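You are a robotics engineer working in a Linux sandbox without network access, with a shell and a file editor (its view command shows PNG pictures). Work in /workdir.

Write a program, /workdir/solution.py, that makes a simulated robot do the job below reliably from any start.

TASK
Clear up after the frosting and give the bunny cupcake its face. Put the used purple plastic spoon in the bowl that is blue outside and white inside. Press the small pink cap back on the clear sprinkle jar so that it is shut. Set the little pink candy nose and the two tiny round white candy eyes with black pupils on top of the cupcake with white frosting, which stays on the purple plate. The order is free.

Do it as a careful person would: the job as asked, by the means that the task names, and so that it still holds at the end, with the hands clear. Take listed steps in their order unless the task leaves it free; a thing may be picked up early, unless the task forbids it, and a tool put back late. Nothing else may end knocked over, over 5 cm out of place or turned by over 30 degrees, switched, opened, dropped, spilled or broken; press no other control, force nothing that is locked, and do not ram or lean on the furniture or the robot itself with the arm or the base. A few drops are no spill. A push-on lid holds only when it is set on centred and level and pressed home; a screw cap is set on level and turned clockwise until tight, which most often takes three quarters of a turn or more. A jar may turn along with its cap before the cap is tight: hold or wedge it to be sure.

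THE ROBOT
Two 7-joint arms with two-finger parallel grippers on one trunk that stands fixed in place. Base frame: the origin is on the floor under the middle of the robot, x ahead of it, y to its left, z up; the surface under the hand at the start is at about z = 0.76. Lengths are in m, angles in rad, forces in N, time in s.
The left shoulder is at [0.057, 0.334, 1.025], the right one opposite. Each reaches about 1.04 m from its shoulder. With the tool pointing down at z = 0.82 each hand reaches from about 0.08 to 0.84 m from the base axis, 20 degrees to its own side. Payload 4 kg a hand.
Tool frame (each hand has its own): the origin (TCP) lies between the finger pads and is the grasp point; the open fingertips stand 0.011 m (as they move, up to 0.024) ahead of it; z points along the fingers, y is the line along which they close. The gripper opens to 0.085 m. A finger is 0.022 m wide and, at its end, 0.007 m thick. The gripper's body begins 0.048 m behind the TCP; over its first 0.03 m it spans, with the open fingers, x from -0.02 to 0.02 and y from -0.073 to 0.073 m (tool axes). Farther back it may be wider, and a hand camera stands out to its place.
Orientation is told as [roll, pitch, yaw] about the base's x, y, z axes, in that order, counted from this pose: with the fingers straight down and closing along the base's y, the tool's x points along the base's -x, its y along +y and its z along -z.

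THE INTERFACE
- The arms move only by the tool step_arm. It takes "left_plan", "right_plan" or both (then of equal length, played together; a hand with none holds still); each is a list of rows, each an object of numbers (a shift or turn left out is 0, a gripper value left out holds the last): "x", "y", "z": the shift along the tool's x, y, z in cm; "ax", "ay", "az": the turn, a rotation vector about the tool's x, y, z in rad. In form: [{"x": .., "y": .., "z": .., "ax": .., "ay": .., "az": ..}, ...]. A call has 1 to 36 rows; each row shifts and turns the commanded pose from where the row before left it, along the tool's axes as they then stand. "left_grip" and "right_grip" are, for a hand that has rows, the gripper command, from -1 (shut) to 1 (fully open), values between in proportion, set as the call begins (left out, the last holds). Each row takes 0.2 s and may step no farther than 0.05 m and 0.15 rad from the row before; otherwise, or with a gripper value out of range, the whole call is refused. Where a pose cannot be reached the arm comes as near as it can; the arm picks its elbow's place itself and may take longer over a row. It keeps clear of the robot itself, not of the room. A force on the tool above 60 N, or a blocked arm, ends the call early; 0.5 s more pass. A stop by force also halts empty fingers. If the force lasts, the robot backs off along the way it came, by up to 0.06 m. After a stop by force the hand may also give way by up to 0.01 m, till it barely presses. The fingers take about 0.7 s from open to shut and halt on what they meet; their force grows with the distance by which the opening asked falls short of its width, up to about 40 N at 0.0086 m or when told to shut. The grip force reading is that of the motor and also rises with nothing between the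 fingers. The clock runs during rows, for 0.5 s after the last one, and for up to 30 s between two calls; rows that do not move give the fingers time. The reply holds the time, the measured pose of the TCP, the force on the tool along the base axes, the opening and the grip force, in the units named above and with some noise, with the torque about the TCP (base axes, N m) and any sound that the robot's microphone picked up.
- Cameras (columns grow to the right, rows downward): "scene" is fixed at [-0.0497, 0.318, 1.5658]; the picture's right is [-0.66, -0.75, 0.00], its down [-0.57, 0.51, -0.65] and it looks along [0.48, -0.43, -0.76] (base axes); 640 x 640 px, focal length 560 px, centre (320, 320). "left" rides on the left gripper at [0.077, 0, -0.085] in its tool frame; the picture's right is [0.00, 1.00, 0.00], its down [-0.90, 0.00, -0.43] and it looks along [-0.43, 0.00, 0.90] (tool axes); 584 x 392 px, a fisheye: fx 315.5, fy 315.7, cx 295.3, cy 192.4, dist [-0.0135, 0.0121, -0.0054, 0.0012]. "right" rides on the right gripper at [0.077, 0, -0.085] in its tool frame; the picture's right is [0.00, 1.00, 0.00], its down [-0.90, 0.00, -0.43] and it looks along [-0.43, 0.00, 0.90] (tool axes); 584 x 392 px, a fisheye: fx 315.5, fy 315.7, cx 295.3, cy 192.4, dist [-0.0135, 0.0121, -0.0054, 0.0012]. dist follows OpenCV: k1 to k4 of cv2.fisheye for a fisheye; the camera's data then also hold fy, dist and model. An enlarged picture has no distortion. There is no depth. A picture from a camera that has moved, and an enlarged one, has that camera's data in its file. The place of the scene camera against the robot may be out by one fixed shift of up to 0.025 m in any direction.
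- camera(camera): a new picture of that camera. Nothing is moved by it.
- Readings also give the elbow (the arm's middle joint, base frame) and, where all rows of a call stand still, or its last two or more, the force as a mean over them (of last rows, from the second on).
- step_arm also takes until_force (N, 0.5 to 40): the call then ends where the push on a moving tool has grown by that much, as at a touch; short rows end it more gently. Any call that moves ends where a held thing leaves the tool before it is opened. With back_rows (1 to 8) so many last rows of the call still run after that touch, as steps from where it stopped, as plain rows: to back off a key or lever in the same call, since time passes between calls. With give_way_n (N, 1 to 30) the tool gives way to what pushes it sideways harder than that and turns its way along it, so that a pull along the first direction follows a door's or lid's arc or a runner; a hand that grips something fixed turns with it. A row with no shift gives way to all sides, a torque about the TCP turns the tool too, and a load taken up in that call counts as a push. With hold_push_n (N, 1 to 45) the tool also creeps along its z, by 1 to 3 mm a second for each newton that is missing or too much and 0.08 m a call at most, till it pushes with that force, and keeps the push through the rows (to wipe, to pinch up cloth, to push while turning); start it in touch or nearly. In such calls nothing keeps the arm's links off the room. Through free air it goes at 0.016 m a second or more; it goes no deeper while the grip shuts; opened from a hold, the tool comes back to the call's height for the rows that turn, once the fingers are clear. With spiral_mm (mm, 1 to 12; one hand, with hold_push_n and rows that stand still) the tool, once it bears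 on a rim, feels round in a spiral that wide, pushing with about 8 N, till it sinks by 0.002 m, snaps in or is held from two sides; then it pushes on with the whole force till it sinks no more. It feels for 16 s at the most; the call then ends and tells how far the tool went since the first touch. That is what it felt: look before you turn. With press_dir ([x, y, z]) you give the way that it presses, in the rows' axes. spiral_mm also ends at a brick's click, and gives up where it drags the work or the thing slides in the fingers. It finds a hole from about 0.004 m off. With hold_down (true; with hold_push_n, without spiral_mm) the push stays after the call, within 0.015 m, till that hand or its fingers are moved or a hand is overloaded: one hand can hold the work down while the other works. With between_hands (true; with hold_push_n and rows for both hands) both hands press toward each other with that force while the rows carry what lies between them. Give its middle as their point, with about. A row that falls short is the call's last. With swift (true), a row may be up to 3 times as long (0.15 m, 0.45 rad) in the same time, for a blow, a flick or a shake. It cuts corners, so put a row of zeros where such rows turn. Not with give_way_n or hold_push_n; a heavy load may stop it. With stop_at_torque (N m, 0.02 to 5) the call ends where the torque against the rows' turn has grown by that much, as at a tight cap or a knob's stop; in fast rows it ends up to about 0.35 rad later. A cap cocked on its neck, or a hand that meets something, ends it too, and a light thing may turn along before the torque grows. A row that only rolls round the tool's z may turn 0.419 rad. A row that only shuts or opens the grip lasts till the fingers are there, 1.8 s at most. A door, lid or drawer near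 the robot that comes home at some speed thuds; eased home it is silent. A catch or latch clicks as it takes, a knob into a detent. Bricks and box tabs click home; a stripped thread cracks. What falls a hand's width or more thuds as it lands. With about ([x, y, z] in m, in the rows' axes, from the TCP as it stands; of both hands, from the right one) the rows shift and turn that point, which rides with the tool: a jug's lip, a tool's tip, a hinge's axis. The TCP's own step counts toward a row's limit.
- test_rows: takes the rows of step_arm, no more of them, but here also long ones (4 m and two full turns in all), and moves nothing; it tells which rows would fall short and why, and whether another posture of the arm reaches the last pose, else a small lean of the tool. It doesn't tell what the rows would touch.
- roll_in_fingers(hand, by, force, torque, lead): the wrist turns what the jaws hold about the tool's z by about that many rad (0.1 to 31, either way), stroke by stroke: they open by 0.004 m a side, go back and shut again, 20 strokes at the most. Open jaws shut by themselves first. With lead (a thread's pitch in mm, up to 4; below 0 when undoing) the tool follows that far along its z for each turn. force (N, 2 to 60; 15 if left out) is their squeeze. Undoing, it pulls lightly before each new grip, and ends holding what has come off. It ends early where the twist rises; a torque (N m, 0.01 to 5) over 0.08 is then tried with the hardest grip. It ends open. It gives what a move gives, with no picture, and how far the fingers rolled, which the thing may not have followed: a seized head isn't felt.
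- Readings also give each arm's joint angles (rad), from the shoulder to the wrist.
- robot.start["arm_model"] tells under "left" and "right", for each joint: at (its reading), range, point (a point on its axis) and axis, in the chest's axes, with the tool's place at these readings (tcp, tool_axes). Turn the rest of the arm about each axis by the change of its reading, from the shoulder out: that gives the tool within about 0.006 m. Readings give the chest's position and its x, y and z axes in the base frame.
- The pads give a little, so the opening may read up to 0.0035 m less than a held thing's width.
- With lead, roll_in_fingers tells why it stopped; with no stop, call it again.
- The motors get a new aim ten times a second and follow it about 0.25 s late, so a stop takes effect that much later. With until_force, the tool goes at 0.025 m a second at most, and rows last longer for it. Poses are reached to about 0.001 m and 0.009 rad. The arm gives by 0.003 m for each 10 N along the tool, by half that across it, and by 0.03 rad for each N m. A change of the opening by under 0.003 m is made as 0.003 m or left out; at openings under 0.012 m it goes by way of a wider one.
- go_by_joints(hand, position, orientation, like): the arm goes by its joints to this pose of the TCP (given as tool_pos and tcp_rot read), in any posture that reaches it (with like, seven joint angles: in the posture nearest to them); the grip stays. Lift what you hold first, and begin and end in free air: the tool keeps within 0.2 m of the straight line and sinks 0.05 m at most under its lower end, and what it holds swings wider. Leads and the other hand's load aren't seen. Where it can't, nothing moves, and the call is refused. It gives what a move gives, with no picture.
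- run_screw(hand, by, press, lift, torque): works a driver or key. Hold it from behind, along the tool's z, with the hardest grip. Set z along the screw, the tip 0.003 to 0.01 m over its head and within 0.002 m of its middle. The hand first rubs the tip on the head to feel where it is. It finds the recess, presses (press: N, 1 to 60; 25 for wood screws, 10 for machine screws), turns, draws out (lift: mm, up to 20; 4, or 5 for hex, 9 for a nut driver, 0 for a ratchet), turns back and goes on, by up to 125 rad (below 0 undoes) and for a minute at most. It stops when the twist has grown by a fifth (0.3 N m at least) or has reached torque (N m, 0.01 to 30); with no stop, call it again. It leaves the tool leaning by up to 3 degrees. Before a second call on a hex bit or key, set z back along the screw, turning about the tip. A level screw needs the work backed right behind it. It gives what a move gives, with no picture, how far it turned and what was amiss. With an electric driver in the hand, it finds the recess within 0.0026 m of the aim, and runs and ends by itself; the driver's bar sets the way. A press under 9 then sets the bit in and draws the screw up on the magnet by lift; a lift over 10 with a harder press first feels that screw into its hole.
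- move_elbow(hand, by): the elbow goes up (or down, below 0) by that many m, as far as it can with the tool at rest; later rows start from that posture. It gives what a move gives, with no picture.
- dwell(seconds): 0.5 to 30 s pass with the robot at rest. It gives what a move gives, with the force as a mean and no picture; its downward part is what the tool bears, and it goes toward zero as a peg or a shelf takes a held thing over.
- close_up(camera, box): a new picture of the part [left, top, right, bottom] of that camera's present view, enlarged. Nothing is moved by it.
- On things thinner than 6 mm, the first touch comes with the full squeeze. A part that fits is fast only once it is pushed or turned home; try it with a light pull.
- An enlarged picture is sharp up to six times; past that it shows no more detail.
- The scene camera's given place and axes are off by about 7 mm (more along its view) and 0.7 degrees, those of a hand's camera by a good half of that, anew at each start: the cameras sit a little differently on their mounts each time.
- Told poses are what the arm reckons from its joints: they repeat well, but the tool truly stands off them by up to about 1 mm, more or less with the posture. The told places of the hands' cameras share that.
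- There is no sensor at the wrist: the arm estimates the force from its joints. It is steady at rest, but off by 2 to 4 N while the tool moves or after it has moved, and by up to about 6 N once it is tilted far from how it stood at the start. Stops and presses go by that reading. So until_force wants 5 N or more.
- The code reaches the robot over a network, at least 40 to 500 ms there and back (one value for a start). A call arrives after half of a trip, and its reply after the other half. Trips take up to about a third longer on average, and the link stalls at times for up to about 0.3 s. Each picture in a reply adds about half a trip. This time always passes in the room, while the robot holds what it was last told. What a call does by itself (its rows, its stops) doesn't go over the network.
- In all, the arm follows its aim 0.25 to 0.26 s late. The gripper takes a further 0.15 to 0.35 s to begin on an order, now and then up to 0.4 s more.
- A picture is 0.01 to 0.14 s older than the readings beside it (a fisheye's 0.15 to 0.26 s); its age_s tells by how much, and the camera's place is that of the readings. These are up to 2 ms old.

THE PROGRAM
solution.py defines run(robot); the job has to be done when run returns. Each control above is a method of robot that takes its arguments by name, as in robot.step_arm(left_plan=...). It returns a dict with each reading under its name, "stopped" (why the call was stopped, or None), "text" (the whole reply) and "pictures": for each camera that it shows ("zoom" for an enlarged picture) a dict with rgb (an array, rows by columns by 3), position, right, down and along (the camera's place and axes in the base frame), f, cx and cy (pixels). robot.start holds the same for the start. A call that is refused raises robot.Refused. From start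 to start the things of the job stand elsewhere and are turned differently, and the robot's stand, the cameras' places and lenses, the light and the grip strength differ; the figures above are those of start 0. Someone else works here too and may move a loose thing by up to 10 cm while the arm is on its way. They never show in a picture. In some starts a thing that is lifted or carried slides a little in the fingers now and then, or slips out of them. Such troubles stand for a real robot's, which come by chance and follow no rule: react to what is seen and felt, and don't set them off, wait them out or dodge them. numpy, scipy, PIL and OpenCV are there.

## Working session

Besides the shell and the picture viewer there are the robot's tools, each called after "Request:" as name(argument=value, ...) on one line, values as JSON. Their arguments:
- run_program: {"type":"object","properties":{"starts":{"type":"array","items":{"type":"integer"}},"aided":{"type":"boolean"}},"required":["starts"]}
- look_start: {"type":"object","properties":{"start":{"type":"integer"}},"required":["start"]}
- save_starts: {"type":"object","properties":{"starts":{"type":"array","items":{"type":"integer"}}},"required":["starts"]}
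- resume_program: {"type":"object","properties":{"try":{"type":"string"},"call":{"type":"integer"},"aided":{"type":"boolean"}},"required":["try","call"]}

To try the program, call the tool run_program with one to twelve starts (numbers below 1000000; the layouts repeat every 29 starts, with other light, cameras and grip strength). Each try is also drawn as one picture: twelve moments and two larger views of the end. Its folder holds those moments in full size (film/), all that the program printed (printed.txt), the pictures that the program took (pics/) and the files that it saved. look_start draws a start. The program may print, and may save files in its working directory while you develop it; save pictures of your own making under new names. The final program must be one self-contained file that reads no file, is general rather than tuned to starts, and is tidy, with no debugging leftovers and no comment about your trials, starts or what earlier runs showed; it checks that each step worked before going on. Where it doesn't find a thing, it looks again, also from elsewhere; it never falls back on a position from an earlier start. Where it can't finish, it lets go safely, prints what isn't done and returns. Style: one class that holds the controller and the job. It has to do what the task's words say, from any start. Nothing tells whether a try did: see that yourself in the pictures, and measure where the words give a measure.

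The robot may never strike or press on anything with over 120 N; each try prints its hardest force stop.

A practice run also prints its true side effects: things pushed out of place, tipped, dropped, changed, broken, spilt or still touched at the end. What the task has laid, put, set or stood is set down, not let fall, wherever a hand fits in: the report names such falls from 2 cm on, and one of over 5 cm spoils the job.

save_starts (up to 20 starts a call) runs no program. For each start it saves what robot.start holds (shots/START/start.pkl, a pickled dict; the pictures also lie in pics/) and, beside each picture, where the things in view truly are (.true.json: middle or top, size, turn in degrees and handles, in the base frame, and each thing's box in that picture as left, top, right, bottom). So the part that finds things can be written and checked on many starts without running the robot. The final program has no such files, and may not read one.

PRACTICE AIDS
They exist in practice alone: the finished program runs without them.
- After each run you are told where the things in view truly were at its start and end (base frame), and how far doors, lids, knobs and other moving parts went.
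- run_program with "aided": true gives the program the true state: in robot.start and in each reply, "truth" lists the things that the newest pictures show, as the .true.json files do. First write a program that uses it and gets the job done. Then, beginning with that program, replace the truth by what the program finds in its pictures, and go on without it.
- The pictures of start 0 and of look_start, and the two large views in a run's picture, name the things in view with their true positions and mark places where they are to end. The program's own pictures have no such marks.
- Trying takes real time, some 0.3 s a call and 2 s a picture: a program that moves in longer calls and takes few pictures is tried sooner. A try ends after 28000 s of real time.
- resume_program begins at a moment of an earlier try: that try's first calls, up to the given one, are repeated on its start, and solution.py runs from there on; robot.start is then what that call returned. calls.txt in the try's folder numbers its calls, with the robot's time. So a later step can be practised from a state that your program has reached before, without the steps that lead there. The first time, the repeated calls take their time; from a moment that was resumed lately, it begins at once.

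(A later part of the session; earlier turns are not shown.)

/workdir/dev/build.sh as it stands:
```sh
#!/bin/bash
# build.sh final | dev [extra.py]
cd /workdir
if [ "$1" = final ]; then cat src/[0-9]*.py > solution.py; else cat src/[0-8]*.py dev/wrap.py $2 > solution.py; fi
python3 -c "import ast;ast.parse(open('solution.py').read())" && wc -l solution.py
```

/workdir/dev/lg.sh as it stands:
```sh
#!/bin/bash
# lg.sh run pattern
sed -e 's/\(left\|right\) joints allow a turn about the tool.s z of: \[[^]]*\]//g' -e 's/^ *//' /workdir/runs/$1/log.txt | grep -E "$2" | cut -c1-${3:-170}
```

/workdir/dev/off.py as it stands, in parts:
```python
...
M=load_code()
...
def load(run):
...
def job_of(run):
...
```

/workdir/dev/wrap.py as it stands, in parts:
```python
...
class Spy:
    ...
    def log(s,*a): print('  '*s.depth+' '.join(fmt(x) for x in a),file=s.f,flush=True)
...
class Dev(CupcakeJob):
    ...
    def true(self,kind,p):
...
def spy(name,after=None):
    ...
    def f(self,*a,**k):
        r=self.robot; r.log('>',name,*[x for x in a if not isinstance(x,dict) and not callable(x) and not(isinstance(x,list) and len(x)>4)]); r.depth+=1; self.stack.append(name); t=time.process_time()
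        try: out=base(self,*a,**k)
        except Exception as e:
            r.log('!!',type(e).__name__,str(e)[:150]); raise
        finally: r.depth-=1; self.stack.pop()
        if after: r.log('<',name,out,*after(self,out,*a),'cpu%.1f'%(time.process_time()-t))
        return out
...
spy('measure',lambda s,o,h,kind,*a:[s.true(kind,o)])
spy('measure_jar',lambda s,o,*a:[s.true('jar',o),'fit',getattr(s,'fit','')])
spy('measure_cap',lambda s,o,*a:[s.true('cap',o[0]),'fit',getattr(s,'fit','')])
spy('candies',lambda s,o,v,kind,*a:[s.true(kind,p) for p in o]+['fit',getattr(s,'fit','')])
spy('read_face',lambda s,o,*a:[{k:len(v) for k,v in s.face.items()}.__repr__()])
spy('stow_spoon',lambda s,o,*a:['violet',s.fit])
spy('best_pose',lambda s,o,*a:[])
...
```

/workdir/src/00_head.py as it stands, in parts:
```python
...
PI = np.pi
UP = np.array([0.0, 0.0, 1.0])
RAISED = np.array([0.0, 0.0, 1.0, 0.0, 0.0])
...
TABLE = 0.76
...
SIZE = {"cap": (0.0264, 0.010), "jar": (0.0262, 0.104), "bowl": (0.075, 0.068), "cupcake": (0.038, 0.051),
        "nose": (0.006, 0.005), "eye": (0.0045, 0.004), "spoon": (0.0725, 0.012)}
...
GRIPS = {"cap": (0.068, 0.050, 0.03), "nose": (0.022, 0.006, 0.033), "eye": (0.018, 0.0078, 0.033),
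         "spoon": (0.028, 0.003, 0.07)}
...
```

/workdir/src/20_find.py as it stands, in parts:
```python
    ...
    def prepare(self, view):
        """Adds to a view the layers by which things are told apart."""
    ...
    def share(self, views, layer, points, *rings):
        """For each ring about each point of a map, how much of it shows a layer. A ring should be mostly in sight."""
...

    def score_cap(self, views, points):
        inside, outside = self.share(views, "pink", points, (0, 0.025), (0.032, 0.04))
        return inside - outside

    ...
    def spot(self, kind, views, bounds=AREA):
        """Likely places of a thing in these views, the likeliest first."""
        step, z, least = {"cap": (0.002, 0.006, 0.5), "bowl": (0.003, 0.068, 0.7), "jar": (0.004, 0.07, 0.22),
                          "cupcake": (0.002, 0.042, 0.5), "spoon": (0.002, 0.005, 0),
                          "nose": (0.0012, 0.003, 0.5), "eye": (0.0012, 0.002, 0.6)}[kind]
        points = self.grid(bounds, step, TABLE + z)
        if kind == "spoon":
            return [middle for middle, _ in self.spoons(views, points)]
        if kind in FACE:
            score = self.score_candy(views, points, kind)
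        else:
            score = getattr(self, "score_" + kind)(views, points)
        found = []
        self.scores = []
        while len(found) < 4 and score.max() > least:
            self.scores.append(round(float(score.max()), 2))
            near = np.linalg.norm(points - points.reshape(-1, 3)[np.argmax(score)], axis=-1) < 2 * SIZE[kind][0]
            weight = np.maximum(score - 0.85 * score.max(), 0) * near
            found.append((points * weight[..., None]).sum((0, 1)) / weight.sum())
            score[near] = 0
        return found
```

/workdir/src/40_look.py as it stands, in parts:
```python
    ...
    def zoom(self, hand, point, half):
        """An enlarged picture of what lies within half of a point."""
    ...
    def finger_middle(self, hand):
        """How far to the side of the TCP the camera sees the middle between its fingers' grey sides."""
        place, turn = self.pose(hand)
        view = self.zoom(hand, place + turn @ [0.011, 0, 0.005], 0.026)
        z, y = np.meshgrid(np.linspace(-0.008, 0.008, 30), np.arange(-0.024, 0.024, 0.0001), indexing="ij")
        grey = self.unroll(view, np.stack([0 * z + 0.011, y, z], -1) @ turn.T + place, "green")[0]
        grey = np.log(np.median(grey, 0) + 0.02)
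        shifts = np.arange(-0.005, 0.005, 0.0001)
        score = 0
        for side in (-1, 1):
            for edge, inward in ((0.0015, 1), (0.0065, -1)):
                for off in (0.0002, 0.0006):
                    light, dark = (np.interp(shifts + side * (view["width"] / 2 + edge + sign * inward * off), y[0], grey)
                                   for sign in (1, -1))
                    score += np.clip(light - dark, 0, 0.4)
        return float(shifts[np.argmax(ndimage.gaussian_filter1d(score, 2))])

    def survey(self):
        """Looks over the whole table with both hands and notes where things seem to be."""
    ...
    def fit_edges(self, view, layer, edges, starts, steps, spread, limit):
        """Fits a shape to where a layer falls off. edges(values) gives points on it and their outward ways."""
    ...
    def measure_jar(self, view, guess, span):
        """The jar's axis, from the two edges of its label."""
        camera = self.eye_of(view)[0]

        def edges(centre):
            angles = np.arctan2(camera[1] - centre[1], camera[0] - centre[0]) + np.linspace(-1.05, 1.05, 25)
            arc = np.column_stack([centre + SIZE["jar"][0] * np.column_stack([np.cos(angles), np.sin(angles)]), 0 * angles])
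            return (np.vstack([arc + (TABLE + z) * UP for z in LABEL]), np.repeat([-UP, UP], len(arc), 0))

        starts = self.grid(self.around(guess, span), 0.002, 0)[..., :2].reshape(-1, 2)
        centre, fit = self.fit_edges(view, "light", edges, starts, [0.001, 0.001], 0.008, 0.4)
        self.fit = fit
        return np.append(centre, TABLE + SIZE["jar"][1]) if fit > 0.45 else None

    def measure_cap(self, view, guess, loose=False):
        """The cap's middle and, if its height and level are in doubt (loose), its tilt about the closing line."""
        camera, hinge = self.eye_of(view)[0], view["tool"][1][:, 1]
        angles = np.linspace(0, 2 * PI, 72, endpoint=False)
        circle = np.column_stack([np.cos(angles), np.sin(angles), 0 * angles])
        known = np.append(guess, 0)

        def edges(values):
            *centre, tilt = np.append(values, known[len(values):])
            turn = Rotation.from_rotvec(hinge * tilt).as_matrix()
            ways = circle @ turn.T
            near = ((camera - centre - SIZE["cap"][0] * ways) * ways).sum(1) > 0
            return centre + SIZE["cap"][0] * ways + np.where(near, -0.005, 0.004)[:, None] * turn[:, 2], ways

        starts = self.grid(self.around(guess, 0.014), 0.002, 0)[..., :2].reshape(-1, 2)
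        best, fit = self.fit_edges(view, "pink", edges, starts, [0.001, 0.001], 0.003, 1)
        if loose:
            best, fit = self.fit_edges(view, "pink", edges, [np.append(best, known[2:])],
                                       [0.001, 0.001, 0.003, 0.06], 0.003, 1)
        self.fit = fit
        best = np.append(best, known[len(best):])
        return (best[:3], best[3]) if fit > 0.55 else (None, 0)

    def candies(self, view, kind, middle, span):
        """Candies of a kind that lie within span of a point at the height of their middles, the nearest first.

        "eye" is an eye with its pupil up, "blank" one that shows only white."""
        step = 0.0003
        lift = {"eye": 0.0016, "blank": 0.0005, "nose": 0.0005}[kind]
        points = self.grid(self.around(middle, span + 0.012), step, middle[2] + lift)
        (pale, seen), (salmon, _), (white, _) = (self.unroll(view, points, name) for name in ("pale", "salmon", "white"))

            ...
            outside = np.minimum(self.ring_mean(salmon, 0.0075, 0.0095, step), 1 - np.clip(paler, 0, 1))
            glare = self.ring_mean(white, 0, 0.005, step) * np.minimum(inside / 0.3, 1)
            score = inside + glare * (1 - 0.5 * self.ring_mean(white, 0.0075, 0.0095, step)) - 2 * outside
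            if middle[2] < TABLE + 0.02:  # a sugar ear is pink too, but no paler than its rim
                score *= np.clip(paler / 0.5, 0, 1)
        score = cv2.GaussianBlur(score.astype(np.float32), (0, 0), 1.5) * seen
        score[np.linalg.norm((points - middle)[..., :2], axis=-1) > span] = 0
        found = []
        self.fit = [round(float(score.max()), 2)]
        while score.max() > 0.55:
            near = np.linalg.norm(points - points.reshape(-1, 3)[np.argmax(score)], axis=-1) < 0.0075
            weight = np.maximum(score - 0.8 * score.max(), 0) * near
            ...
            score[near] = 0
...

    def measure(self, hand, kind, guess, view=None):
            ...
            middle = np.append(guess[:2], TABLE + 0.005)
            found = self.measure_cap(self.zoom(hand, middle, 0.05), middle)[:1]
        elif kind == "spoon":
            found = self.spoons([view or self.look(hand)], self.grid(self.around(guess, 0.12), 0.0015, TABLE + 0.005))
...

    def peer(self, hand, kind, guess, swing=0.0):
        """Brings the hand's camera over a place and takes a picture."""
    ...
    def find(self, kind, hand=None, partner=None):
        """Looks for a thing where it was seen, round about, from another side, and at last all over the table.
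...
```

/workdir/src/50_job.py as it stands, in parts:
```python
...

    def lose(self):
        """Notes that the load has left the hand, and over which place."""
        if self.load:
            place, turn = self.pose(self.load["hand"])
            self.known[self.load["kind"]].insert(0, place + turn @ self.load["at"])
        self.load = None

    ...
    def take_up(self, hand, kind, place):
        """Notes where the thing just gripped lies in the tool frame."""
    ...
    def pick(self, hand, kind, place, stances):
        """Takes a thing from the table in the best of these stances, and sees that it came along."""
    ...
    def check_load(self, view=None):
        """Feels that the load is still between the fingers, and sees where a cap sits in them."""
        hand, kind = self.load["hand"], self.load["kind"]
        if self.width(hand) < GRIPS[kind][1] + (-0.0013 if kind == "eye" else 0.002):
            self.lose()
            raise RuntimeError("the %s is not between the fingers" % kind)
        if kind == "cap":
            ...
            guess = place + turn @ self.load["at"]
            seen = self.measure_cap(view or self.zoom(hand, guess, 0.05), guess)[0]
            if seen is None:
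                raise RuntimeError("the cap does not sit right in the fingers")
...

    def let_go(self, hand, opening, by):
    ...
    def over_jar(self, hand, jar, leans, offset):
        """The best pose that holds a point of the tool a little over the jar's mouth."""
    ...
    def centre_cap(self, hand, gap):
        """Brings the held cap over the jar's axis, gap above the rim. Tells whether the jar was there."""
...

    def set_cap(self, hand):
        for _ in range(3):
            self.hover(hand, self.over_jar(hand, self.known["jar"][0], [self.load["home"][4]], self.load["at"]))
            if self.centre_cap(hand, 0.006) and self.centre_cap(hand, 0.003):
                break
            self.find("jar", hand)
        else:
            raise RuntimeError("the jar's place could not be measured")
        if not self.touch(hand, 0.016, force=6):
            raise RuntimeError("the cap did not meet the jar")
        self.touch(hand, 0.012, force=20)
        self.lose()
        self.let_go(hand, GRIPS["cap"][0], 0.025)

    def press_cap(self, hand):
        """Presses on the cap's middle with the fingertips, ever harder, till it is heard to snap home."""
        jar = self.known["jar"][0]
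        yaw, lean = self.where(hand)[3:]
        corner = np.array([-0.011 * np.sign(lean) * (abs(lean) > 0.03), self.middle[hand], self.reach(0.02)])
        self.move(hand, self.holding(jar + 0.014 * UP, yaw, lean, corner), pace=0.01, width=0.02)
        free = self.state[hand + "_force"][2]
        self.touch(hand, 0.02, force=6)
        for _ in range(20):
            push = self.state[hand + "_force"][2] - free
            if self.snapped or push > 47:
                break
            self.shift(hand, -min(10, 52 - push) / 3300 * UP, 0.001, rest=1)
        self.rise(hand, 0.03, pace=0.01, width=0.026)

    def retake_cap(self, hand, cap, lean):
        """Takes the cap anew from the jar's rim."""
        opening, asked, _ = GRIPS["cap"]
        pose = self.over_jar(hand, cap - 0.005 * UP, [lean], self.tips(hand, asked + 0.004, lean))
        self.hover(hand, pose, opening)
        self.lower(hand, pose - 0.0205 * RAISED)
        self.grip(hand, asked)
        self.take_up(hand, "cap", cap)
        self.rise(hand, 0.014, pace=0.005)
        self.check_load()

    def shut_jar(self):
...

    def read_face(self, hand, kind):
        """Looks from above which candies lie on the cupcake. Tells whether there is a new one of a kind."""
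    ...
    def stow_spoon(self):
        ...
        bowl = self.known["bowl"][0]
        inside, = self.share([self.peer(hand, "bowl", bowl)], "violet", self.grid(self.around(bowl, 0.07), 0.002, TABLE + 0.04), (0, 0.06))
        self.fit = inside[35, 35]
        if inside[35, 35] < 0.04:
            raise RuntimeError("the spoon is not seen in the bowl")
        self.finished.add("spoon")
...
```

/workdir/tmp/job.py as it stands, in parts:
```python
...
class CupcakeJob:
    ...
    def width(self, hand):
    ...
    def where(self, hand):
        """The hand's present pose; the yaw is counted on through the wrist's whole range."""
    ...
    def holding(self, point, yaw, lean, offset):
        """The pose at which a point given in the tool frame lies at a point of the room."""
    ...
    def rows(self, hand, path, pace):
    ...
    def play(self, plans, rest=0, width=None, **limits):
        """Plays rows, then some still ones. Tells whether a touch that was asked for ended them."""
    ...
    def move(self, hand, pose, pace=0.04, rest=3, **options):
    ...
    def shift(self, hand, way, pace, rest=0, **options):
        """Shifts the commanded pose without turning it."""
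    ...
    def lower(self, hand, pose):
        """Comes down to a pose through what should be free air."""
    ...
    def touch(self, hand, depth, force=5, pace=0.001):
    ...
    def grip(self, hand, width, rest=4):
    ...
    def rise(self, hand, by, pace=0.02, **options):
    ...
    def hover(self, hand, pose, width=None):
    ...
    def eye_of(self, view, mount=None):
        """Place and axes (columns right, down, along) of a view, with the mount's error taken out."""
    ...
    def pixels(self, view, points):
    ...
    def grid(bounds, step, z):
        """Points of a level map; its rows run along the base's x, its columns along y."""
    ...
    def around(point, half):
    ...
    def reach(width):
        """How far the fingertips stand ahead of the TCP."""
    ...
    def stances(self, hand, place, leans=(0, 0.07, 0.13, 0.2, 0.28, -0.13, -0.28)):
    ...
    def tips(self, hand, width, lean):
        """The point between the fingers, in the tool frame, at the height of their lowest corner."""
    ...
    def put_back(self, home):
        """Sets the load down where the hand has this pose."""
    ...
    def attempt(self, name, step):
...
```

```bash
cd /workdir; cat dev/t_seat.py; python3 dev/t_seat.py 013 015 016; for r in runs/015_* runs/016_*; do echo $(basename $r) $(dev/lg.sh $(basename $r) '.' 150 | awk '/> set_cap/{f=1} f{print} /> press_cap/{c=1} /as much/{if(c) exit}' | grep '^#' | grep -v VIEW | tail -7 | awk '{gsub(/[\[\],]/,""); printf "%s/%s ", $7,$11}'); done
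```

```text
import sys,glob,re,numpy as np
rel=[]
for r in sys.argv[1:]:
  for d in sorted(glob.glob('/workdir/runs/%s_start*'%r)):
    L=[l.strip() for l in open(d+'/log.txt')]
    for i,l in enumerate(L):
        if l.startswith('> centre_cap left 0.0030'):
            yaw=[float(x.split()[5]) for x in L[:i] if x.startswith('< best_pose')][-1]
            num=lambda s:np.array([float(x) for x in s.replace(',',' ').split()])
            blk=L[i:i+40]
            E=[num(re.search(r'mm \[([^]]*)\]',x).group(1)) for x in blk if 'ERR[' in x][:2]
            P=[num(re.search(r'\[([^]]*)\]',x).group(1)) for x in blk if x.startswith('< measure_')][:2]
            mv=[x for x in blk if re.match(r'#\d+ l',x)]; before=[x for x in L[:i] if re.match(r'#\d+ l',x)][-1]
            pos=lambda x:num(re.search(r'\[([^]]*)\]',x).group(1)); F=lambda x:num(re.search(r'F \[([^]]*)\]',x).group(1))
            k=[n for n,x in enumerate(mv) if ' n16 ' in x or ' n12 ' in x][0]
            R=np.array([[-np.cos(yaw),-np.sin(yaw)],[-np.sin(yaw),np.cos(yaw)]])
            resid=((P[1]+pos(mv[k])-pos(before))-P[0])[:2]*1000
            e=R@(E[0]-E[1]); rel.append(e)
            print(d[-11:],'true-measured offset (tool xy)',e.round(1),'left by arm',(R@resid).round(1),'touch z %.4f then %.4f F %.1f'%(pos(mv[k])[2],pos(mv[k+1])[2],F(mv[k+1])[2]),'moved',(R@(pos(mv[k+1])-pos(mv[k]))[:2]*1000).round(1))
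print(np.mean(rel,0),np.std(rel,0))
015_start13 true-measured offset (tool xy) [-0.  -0.4] left by arm [0.  0.2] touch z 0.8786 then 0.8758 F 9.8 moved [1.2 0.3]
/015_start2 true-measured offset (tool xy) [ 0.5 -0.2] left by arm [-0.7  0.1] touch z 0.8854 then 0.8754 F 7.9 moved [ 0.5 -0.9]
015_start29 true-measured offset (tool xy) [1.3 0.1] left by arm [0.  0.7] touch z 0.8853 then 0.8771 F 7.7 moved [1.8 0.2]
/015_start9 true-measured offset (tool xy) [0.3 0.5] left by arm [0.2 0.3] touch z 0.8786 then 0.8715 F 10.5 moved [ 0.4 -0.9]
016_start30 true-measured offset (tool xy) [-0.   0.2] left by arm [ 0.3 -0.3] touch z 0.8842 then 0.8787 F 14.5 moved [ 0.3 -0.6]
016_start36 true-measured offset (tool xy) [ 0.2 -0.4] left by arm [-0.1 -0.6] touch z 0.8779 then 0.8756 F 13.2 moved [ 0.1 -0.3]
/016_start4 true-measured offset (tool xy) [0.9 0.2] left by arm [ 0.4 -0.3] touch z 0.8832 then 0.8801 F 10.1 moved [ 0.1 -1.2]
016_start40 true-measured offset (tool xy) [-0.4 -0.4] left by arm [ 0.2 -0.5] touch z 0.8809 then 0.8769 F 12.4 moved [0.8 0. ]
016_start41 true-measured offset (tool xy) [-0.1 -0. ] left by arm [ 0.1 -0.5] touch z 0.8858 then 0.8790 F 5.9 moved [-0.4  0.2]
016_start45 true-measured offset (tool xy) [-0.1 -0.2] left by arm [ 0.2 -0.3] touch z 0.8782 then 0.8759 F 12.4 moved [ 0.1 -0.2]
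016_start46 true-measured offset (tool xy) [ 0.  -0.3] left by arm [0.5 0.3] touch z 0.8777 then 0.8719 F 10.6 moved [1. 0.]
[ 0.24313006 -0.08124342] [0.45571685 0.28646811]
015_start13 0.8881/-1.1 0.8786/0.0 0.8758/9.8 0.8761/0.0 0.8917/-1.2 0.9036/-1.2 0.8924/1.3
015_start2 0.8877/1.5 0.8854/2.4 0.8754/7.9 0.8755/3.2 0.8977/1.1 0.9026/1.4 0.8919/2.1
015_start29 0.8883/-0.9 0.8853/-1.1 0.8771/7.7 0.8772/-0.5 0.8977/-2.4 0.9031/-2.2 0.8920/-0.4
015_start9 0.8883/0.8 0.8786/1.5 0.8715/10.5 0.8716/0.5 0.8913/-1.2 0.9022/-1.9 0.8924/1.1
016_start30 0.8875/3.0 0.8842/3.7 0.8787/14.5 0.8786/2.6 0.8972/-0.1 0.9023/0.4 0.8988/2.9
016_start36 0.8872/0.8 0.8779/1.3 0.8756/13.2 0.8751/0.8 0.8905/-0.2 0.9018/-0.7 0.8916/0.5
016_start39 0.8167/-0.5 0.7941/0.7 0.7920/0.5 0.7843/1.2 0.7846/1.3 0.8169/-1.0 0.8803/0.6
016_start4 0.8877/0.2 0.8832/1.5 0.8801/10.1 0.8794/0.7 0.8968/0.0 0.9023/0.4 0.8913/0.9
016_start40 0.8872/0.2 0.8809/2.1 0.8769/12.4 0.8772/-0.3 0.8940/-1.2 0.9024/-1.6 0.8917/0.7
016_start41 0.8892/-1.0 0.8858/-0.1 0.8790/5.9 0.8791/0.0 0.8990/-1.1 0.9031/-0.6 0.8928/1.3
016_start45 0.8874/0.5 0.8782/2.2 0.8759/12.4 0.8761/0.8 0.8908/-1.4 0.9019/-1.0 0.8922/1.3
016_start46 0.8886/0.3 0.8777/1.2 0.8719/10.6 0.8721/0.5 0.8910/-0.9 0.9017/-0.7 0.8916/1.8
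```

```bash
cd /workdir; dev/lg.sh 016_start39 '^#|check_load|grasp' 130 | awk '/> grasp left cap/{f=1} f{print}' | head -9; cd dev; python3 - <<'E'
from off import *
j,V=job_of('016_start39')
for i,v in enumerate(V):
    if i>=37 and i<46: print(i,v['tag'],v['tool'][0].round(3),'dist' in v)
seen=set()
for v in V[38:46]:
    for t in v['truth'] or []:
        if t['name'] not in seen: seen.add(t['name']); print({k:x for k,x in t.items() if k not in('box',)})
E
python3 sv.py 3 420 016_start39:38,39,41 016_start30:20,21 016_start4:25
```

```text
> grasp left cap [0.3794 0.2402 0.7775 2.2695 0.0000] 0.0500
#32 l t58.9 n4 [0.3796 0.2401 0.7934] F [-0.1, 0.8, 1.1] w 0.0684 g0.0
#33 l t60.5 n5 [0.3792 0.2401 0.7852] F [0.3, -0.2, 0.1] w 0.0684 g0.0
#34 l t62.9 n14 [0.3788 0.2400 0.7768] F [0.2, 0.1, 0.0] w 0.0684 g0.0 stopped in row 9 (left hand): the force on the tool changed
#35 l t63.7 n1 [0.3796 0.2405 0.7809] F [-0.3, -0.7, -0.9] w 0.0684 g0.0
#36 l t65.4 n4 [0.3796 0.2403 0.7809] F [-0.2, -0.7, -0.7] w 0.0528 g17.9
#37 l t67.2 n6 [0.3790 0.2399 0.7949] F [-0.2, -0.1, -0.4] w 0.0528 g17.7
> check_load
#38 VIEW 17
37 add_candy/pick/measure [0.6   0.094 0.817] False
38 add_candy/read_face/find/peer [ 0.259 -0.043  0.869] True
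39 add_candy/read_face [ 0.259 -0.043  0.869] False
40 add_candy/find/peer [ 0.219 -0.049  0.92 ] True
41 add_candy/find/measure [ 0.219 -0.049  0.92 ] False
42 add_candy/find/peer [0.56  0.093 0.921] True
43 add_candy/find/measure [0.56  0.093 0.921] False
44 add_candy/find/peer [ 0.267 -0.088  0.92 ] True
45 add_candy/find/measure [ 0.267 -0.088  0.92 ] False
{'name': 'plastic spoon', 'centre': [0.337, -0.48, 0.766], 'size': [0.145, 0.032, 0.012], 'yaw': 8.0, 'tilt': 0, 'foot_top_z': [0.76, 0.772]}
{'name': 'cereal bowl', 'centre': [0.391, -0.308, 0.794], 'size': [0.15, 0.148, 0.068], 'yaw': -71.0, 'tilt': 0, 'foot_top_z': [0.76, 0.828]}
{'name': 'sprinkle jar', 'centre': [0.615, 0.179, 0.812], 'size': [0.052, 0.052, 0.104], 'yaw': -54.0, 'tilt': 0, 'foot_top_z': [0.76, 0.864]}
{'name': 'candy nose', 'centre': [0.272, -0.058, 0.765], 'size': [0.012, 0.012, 0.005], 'yaw': 56.0, 'tilt': 180, 'foot_top_z': [0.763, 0.768]}
{'name': 'frosted cupcake', 'centre': [0.302, -0.042, 0.789], 'corners': [[0.272, -0.019, 0.796], [0.288, -0.075, 0.796], [0.335, -0.067, 0.792], [0.315, -0.006, 0.795]], 'top_z': 0.811}
{'name': 'candy eye', 'centre': [0.702, 0.131, 0.762], 'size': [0.009, 0.009, 0.004], 'yaw': 82.0, 'tilt': 0, 'foot_top_z': [0.76, 0.764]}
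{'name': 'liquorice whisker', 'centre': [0.245, -0.055, 0.764], 'size': [0.019, 0.007, 0.003], 'yaw': 90.0, 'tilt': 0, 'foot_top_z': [0.763, 0.766]}
{'name': 'plastic plate', 'centre': [0.3, -0.061, 0.77], 'size': [0.184, 0.184, 0.019], 'yaw': 93.0, 'tilt': 0, 'foot_top_z': [0.76, 0.779]}
{'name': 'sugar bunny ear', 'centre': [0.354, -0.073, 0.765], 'size': [0.035, 0.022, 0.004], 'yaw': 98.0, 'tilt': 0, 'foot_top_z': [0.763, 0.767]}
{'name': 'golden syrup bottle flip lid', 'centre': [0.57, 0.5, 0.931], 'handles': [[0.59, 0.507, 0.928]], 'moves': 'turns', 'axis': [0.34, -0.94, 0.0], 'pivot': [0.552, 0.493, 0.927], 'now': -0.0, 'shut_open': [0.0, 150.0]}
{'name': 'golden syrup bottle', 'centre': [0.57, 0.5, 0.843], 'size': [0.072, 0.046, 0.166], 'yaw': 110.0, 'tilt': 0, 'foot_top_z': [0.76, 0.926]}
{'name': 'jar cap', 'centre': [0.666, 0.056, 0.765], 'size': [0.054, 0.054, 0.01], 'yaw': -62.0, 'tilt': 180, 'foot_top_z': [0.76, 0.77]}
{'name': 'sponge', 'centre': [0.686, -0.019, 0.776], 'corners': [[0.65, 0.022, 0.789], [0.662, -0.067, 0.789], [0.721, -0.059, 0.789], [0.709, 0.03, 0.789]], 'top_z': 0.792}
{'name': 'frosting tub', 'centre': [0.85, 0.2, 0.806], 'size': [0.092, 0.092, 0.092], 'yaw': 90.0, 'tilt': 0, 'foot_top_z': [0.76, 0.852]}
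{'name': 'turntable platter', 'centre': [0.615, -0.43, 0.823], 'moves': 'turns', 'axis': [0.0, 0.0, 1.0], 'pivot': [0.615, -0.43, 0.82], 'now': 0.0, 'shut_open': [0.0, 360.0]}Traceback (most recent call last):
  File "/workdir/dev/sv.py", line 9, in <module>
    im=V[i]['rgb'][...,::-1].copy(); im=cv2.resize(im,None,fx=size/im.shape[1],fy=size/im.shape[1],interpolation=cv2.INTER_AREA)
       ~^^^
IndexError: list index out of range
```

View /workdir/tmp/m1.png

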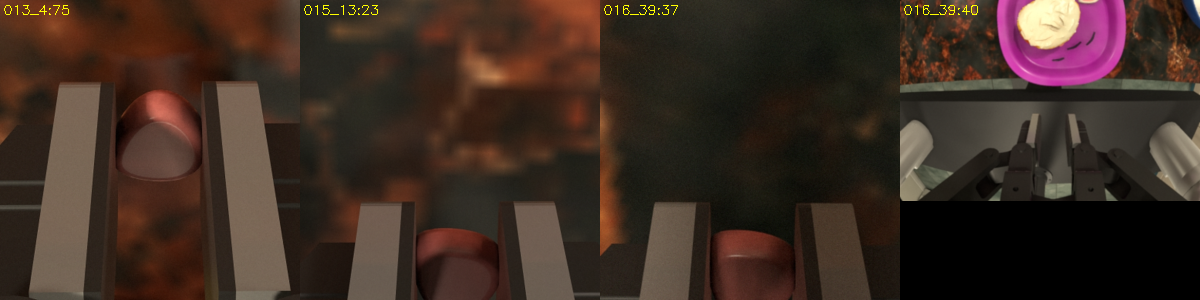

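```bash
cd /workdir/dev; dev_lg() { ./lg.sh "$@"; }; ./lg.sh 016_start30 'VIEW|> (find|measure|shut|peer|retake)|< measure_cap' 120 | sed -n '24,44p'; python3 sv.py 3 420 016_start39:38,39,41,44 016_start30:20,21; python3 - <<'E'
import json,glob,numpy as np
for d in sorted(glob.glob('/workdir/shots/*'),key=lambda s:int(s.split('/')[-1])):
    T={}
    for f in glob.glob(d+'/pics/*.true.json'):
        J=json.load(open(f)); J=J if isinstance(J,list) else J.get('things',J.get('truth'))
        for t in J: T.setdefault(t['name'],t)
    if 'plastic plate' in T and 'frosted cupcake' in T:
        p,c=T['plastic plate'],T['frosted cupcake']
        print(d.split('/')[-1],p['centre'][:2],np.round(np.array(c['centre'][:2])-p['centre'][:2],3),end=' | ')
E
```

```text
#27 VIEW 15
> measure_cap [0.4295 0.1399 0.7650]
< measure_cap ([0.4293 0.1413 0.7650], 0.0000) ERR[cap] mm [-0.7  1.3] z 0.765 tilt 0 fit 0.8993 cpu0.0
> measure left cap [0.4293 0.1413 0.7650]
#30 VIEW 16
> measure_cap [0.4293 0.1413 0.7650]
< measure_cap ([0.4291 0.1410 0.7650], 0.0000) ERR[cap] mm [-0.9  1. ] z 0.765 tilt 0 fit 0.9090 cpu0.0
#37 VIEW 17
> measure_cap [0.4291 0.1414 0.7794]
< measure_cap ([0.4294 0.1408 0.7794], 0.0000) ERR[cap] mm [-0.6 -0.2] z 0.780 tilt 0 fit 0.7890 cpu0.0
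#39 VIEW 18
> measure_jar [0.4075 0.0559 0.8640] 0.0120
> measure_cap [0.4077 0.0552 0.8852]
< measure_cap ([0.4077 0.0552 0.8852], 0.0000) ERR[cap] mm [-1.3  0.2] z 0.886 tilt 0 fit 0.7552 cpu0.0
#41 VIEW 19
> measure_jar [0.4069 0.0553 0.8640] 0.0120
> measure_cap [0.4073 0.0555 0.8751]
< measure_cap ([0.4073 0.0556 0.8751], 0.0000) ERR[cap] mm [-0.7  0.6] z 0.875 tilt 0 fit 0.7910 cpu0.0
> shut_jar
> find jar
> peer left jar [0.4071 0.0555 0.8640] 1.2000
0 [0.353, 0.0] [0.002 0.019] | 1 [0.397, -0.1] [0.002 0.019] | 2 [0.395, -0.1] [0.002 0.019] | 3 [0.4, -0.143] [0.002 0.019] | 4 [0.379, -0.05] [0.002 0.019] | 5 [0.35, 0.044] [0.002 0.019] | 6 [0.35, -0.126] [0.002 0.019] | 7 [0.35, 0.026] [0.002 0.019] | 8 [0.35, -0.058] [0.002 0.019] | 9 [0.466, -0.05] [0.002 0.019] | 10 [0.645, -0.201] [-0.343  0.159] | 11 [0.35, -0.179] [0.002 0.019] | 12 [0.35, -0.094] [0.002 0.019] | 13 [0.354, -0.1] [0.002 0.019] | 14 [0.35, 0.046] [0.002 0.019] | 15 [0.35, -0.122] [0.002 0.019] | 16 [0.427, -0.05] [0.002 0.019] | 17 [0.432, -0.05] [0.002 0.019] | 18 [0.422, -0.05] [0.002 0.019] | 
```

View /workdir/tmp/m1.png

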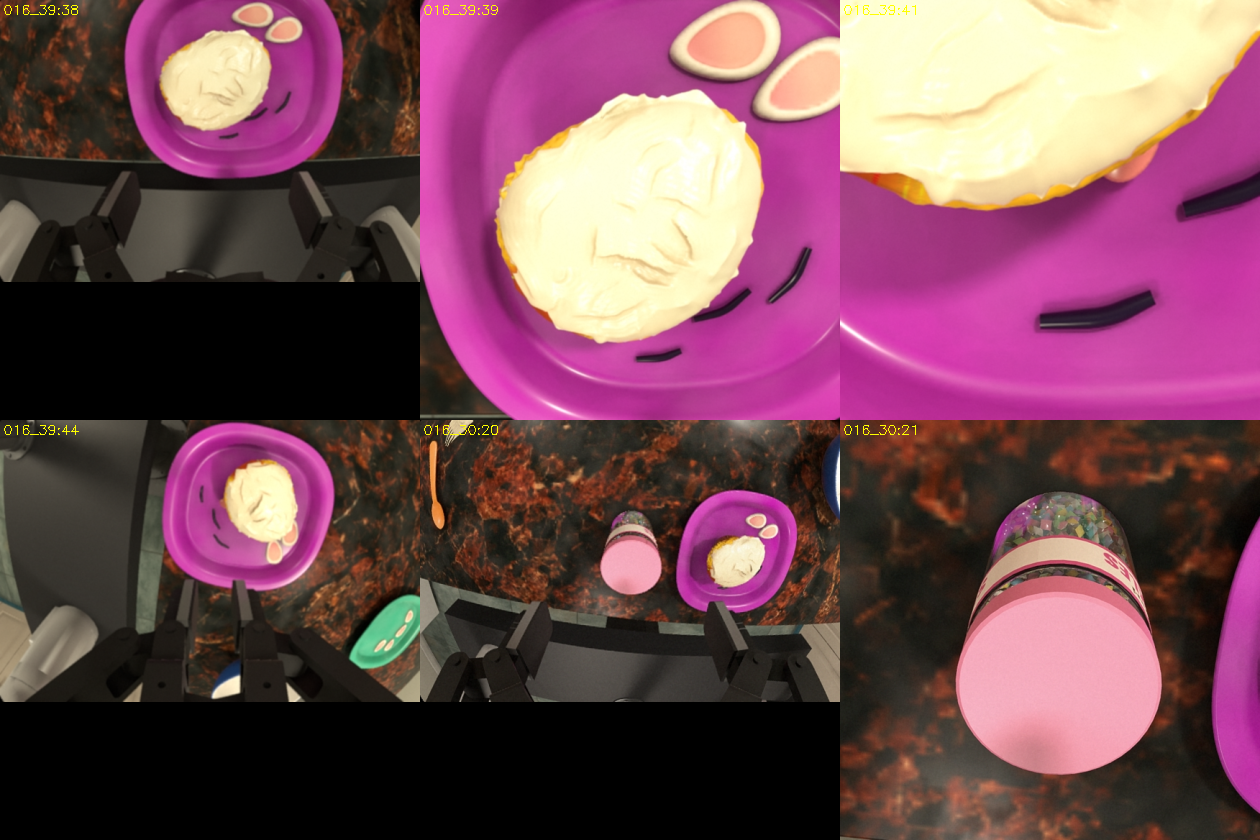

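```bash
cd /workdir; python3 - <<'E'
import re
p='src/50_job.py'; s=open(p).read()
s=s.replace('''        if self.width(hand) < GRIPS[kind][1] + (-0.0013 if kind == "eye" else 0.002):
            self.lose()
''','''        if kind != "eye" and self.state[hand + "_grasp_force"] < 4 and self.width(hand) < GRIPS[kind][1] + 0.002:
            self.lose()
''')
s=s.replace('''            seen = self.measure_cap(view or self.zoom(hand, guess, 0.05), guess)[0]
''','''            seen = self.measure_cap(view or self.zoom(hand, guess, 0.05), guess)
''')
a=s.index('    def set_cap(self, hand):'); b=s.index('    def read_face(')
s=s[:a]+'''    def set_cap(self, hand):
        """Sets the held cap on the jar; where it catches on the rim, a light push helps it over."""
        for _ in range(3):
            self.hover(hand, self.over_jar(hand, self.known["jar"][0], [self.load["home"][4]], self.load["at"]))
            if self.centre_cap(hand, 0.006) and self.centre_cap(hand, 0.003):
                break
            self.find("jar", hand)
        else:
            raise RuntimeError("the jar's place could not be measured")
        if not self.touch(hand, 0.016, force=6):
            raise RuntimeError("the cap did not meet the jar")
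        if self.load_place()[2] > self.known["jar"][0][2] - 0.0005:
            self.touch(hand, 0.010, force=20)
        self.lose()
        self.let_go(hand, GRIPS["cap"][0], 0.025)

    def press_cap(self, hand, lean):
        """Presses on a seated cap with the fingertips, ever harder, till it is heard to snap home.

        Tells whether the cap was seated; one that lies on the rim is left as it is."""
        jar = self.known["jar"][0]
        corner = np.array([-0.011 * np.sign(lean) * (abs(lean) > 0.03), self.middle[hand], self.reach(0.02)])
        if self.where(hand)[2] > jar[2] + 0.05:
            self.hover(hand, self.over_jar(hand, jar, [lean], corner), 0.02)
        self.move(hand, self.holding(jar + 0.014 * UP, self.where(hand)[3], lean, corner), pace=0.01, width=0.02)
        free = np.array(self.state[hand + "_force"])
        if not self.touch(hand, 0.017, force=6):
            raise RuntimeError("the cap is not on the jar")
        spot, turn = self.pose(hand)
        seated = (spot + turn @ corner)[2] < jar[2] + 0.007
        for _ in range(20 * seated):
            push, drift = self.state[hand + "_force"] - free, self.pose(hand)[0] - spot
            if self.snapped or push[2] > 46 or np.hypot(*drift[:2]) > 0.004:
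                break
            way = np.clip(push / 6700 - 0.7 * drift, -0.001, 0.001)
            self.shift(hand, np.append(way[:2], -min(10, 51 - push[2]) / 3300), 0.0012, rest=1)
        self.rise(hand, 0.03, pace=0.01, width=0.026)
        return seated

    def retake_cap(self, hand, lean):
        """Takes the cap anew from the jar's rim."""
        jar, (opening, asked, _) = self.known["jar"][0], GRIPS["cap"]
        pose = self.over_jar(hand, jar, [lean], self.tips(hand, asked + 0.004, lean))
        self.move(hand, pose, pace=0.01, width=opening + 0.006)
        self.lower(hand, pose - 0.0215 * RAISED)
        self.grip(hand, asked, rest=5)
        self.take_up(hand, "cap", jar + 0.005 * UP)
        self.rise(hand, 0.014, pace=0.005)
        self.check_load()

    def shut_jar(self):
        hand, jar = self.find("jar", partner="cap")
        lean = self.over_jar(hand, jar, (0, 0.07, 0.13, 0.2, 0.28), np.array([0, 0, 0.017]))[4]
        self.snapped = False
        if self.amount(self.zoom(hand, jar, 0.05), "pink", jar + 0.004 * UP, 0.02) < 0.7:
            cap = self.find("cap", hand)[1]
            self.pick(hand, "cap", cap, self.stances(hand, cap, [lean]))
            self.set_cap(hand)
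        for again in (True, True, False):
            if self.press_cap(hand, lean) or not again:
                break
            self.retake_cap(hand, lean)
            self.set_cap(hand)
        if not self.snapped:
            raise RuntimeError("the cap did not snap home")
        self.finished.add("cap")

'''+s[b:]
s=s.replace('''    def lose(self):
        """Notes that the load has left the hand, and over which place."""
        if self.load:
            place, turn = self.pose(self.load["hand"])
            self.known[self.load["kind"]].insert(0, place + turn @ self.load["at"])
''','''    def load_place(self):
        place, turn = self.pose(self.load["hand"])
        return place + turn @ self.load["at"]

    def lose(self):
        """Notes that the load has left the hand, and over which place."""
        if self.load:
            self.known[self.load["kind"]].insert(0, self.load_place())
''')
s=s.replace('''            place, turn = self.pose(hand)
            guess = place + turn @ self.load["at"]
''','''            (place, turn), guess = self.pose(hand), self.load_place()
''')
s=s.replace('''        inside, = self.share([self.peer(hand, "bowl", bowl)], "violet", self.grid(self.around(bowl, 0.07), 0.002, TABLE + 0.04), (0, 0.06))
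        self.fit = inside[35, 35]
        if inside[35, 35] < 0.04:
''','''        if self.amount(self.peer(hand, "bowl", bowl), "violet", np.append(bowl[:2], TABLE + 0.04), 0.06) < 0.04:
''')
open(p,'w').write(s)

p='src/40_look.py'; s=open(p).read()
a=s.index('    def measure_cap('); b=s.index('    def candies(')
s=s[:a]+'''    def measure_cap(self, view, guess):
        """The middle of a level cap, from its outline: the lower edge on the near side, the upper one on the far side."""
        camera = self.eye_of(view)[0]
        angles = np.linspace(0, 2 * PI, 72, endpoint=False)
        ways = np.column_stack([np.cos(angles), np.sin(angles), 0 * angles])

        def edges(centre):
            rim = np.append(centre, guess[2]) + SIZE["cap"][0] * ways
            near = ((camera - rim) * ways).sum(1) > 0
            return rim + np.where(near, -0.005, 0.004)[:, None] * UP, ways

        starts = self.grid(self.around(guess, 0.014), 0.002, 0)[..., :2].reshape(-1, 2)
        centre, fit = self.fit_edges(view, "pink", edges, starts, [0.001, 0.001], 0.003, 1)
        return np.append(centre, guess[2]) if fit > 0.55 else None

'''+s[b:]
s=s.replace('''            found = self.measure_cap(self.zoom(hand, middle, 0.05), middle)[:1]
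''','''            found = [self.measure_cap(self.zoom(hand, middle, 0.05), middle)]
''')
s=s.replace('''        self.fit = fit
''','').replace('''        self.fit = [round(float(score.max()), 2)]
''','')
open(p,'w').write(s)

p='src/20_find.py'; s=open(p).read()
s=s.replace('''        self.scores = []
''','').replace('''            self.scores.append(round(float(score.max()), 2))
''','')
s=s.replace('''    def score_cap(self''','''    def amount(self, view, layer, middle, radius):
        """How much of a level disc shows a layer."""
        points = self.grid(self.around(middle, radius), radius / 30, middle[2])
        return float(self.share([view], layer, points, (0, radius))[0][30, 30])

    def score_cap(self''')
open(p,'w').write(s)

p='dev/wrap.py'; s=open(p).read()
s=s.replace("[s.true('cap',o[0]),'fit',getattr(s,'fit','')]","[s.true('cap',o)]").replace("[s.true('jar',o),'fit',getattr(s,'fit','')]","[s.true('jar',o)]").replace("+['fit',getattr(s,'fit','')]","")
s=s.replace("spy('stow_spoon',lambda s,o,*a:['violet',s.fit])","spy('stow_spoon')\nspy('amount',lambda s,o,*a:[])\nspy('fit_edges',lambda s,o,*a:[])")
s=s.replace("r.log('>',name,*[x","(name in QUIET or r.log)('>',name,*[x") if False else s
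s=s.replace("r=self.robot; r.log('>',name,","r=self.robot; name in ('fit_edges','best_pose','amount','measure_jar','measure_cap','candies') or r.log('>',name,")
open(p,'w').write(s)
E
cd dev; python3 - <<'E'
from off import *
for run in ['016_start30','016_start4','016_start36','016_start39','016_start40','016_start41','016_start45','016_start46','015_start2','015_start9']:
    j,V=job_of(run); j.gain=pickle.load(open('/workdir/runs/%s/views.pkl'%run,'rb'))['gain']
    out=[]
    for i,v in enumerate(V):
        if v['tag'] in('shut_jar/find/measure','shut_jar') and v['truth']:
            t=near(v,'sprinkle jar',[0,0])
            if t is None: continue
            p=np.array(t['centre'][:2]+[0.864]); 
            if np.abs(j.pixels(v,p)-v['rgb'].shape[1]/2).max()>v['rgb'].shape[1]*0.3: continue
            out.append((i,round(j.amount(j.prepare(v),'pink',p+0.004*M.UP,0.02),2)))
    print(run,out)
E
```

```text
016_start30 [(13, 0.19), (21, 1.0), (22, 1.0), (24, 1.0), (26, 1.0), (38, 1.0)]
016_start4 [(13, 0.15)]
016_start36 [(13, 0.18)]
016_start39 [(13, 0.36), (20, 0.16), (21, 0.16), (23, 0.19), (25, 0.13), (30, 0.36)]
016_start40 [(13, 0.11)]
016_start41 [(13, 0.06)]
016_start45 [(13, 0.16)]
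016_start46 [(13, 0.2)]
015_start2 [(13, 0.09), (21, 1.0), (23, 1.0), (25, 1.0), (41, 1.0)]
015_start9 [(13, 0.24), (21, 1.0), (23, 1.0), (25, 1.0), (43, 1.0)]
```

```bash
cd /workdir; cat > dev/x_nose.py <<'E'

def MAIN(job):
    r=job.robot
    out=open('nose.txt','w')
    def say(*a): print(*a,file=out,flush=True)
    job.survey()
    base=Dev.centre_cap; left=[1]
    def centre(self,hand,gap):
        ok=base(self,hand,gap)
        if gap<0.004 and left[0]:
            left[0]-=1; self.shift(hand,np.array([0.0015,0.002,0]),0.005,rest=2)
        return ok
    Dev.centre_cap=centre
    job.attempt('cap',job.shut_jar); say('cap',job.finished)
    for k,asked in enumerate((0.0102,0.006,0.006,0.0102,0.006,0.006)):
        GRIPS['nose']=(0.022,asked,0.033)
        def step():
            hand,place=job.find('nose',partner='cupcake')
            st=job.stances(hand,place); n=len(st)
            try: job.pick(hand,'nose',place,st[(k%3)*n//3:(k%3+1)*n//3])
            except RuntimeError as e:
                if 'moved' not in str(e): raise
                hand,place=job.find('nose',partner='cupcake'); job.pick(hand,'nose',place,job.stances(hand,place))
            t0=job.state['time_s']; home=job.where(hand)
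            t=[t for t in r.truth if t['name']=='candy nose']
            say('pick',k,asked,'yaw %.0f'%np.degrees(home[3]),t and (t[0]['yaw'],t[0]['tilt']),'w',job.width(hand),'g',job.state[hand+'_grasp_force'])
            try:
                for i in range(3):
                    path=[home+[0.012*np.cos(a),0.012*np.sin(a),0.005,0,0] for a in np.arange(0,30)*2.2]
                    job.play({hand:job.rows(hand,path,0.03)},1)
                    say('   t %.1f'%(job.state['time_s']-t0),job.width(hand),job.state[hand+'_grasp_force'])
            except RuntimeError as e:
                say('   LOST t %.1f'%(job.state['time_s']-t0),str(e)[:60]); raise
            job.put_back(job.load['home'])
        job.attempt('nose',step)
E
dev/build.sh dev dev/x_nose.py
```

```text
1223 solution.py
```

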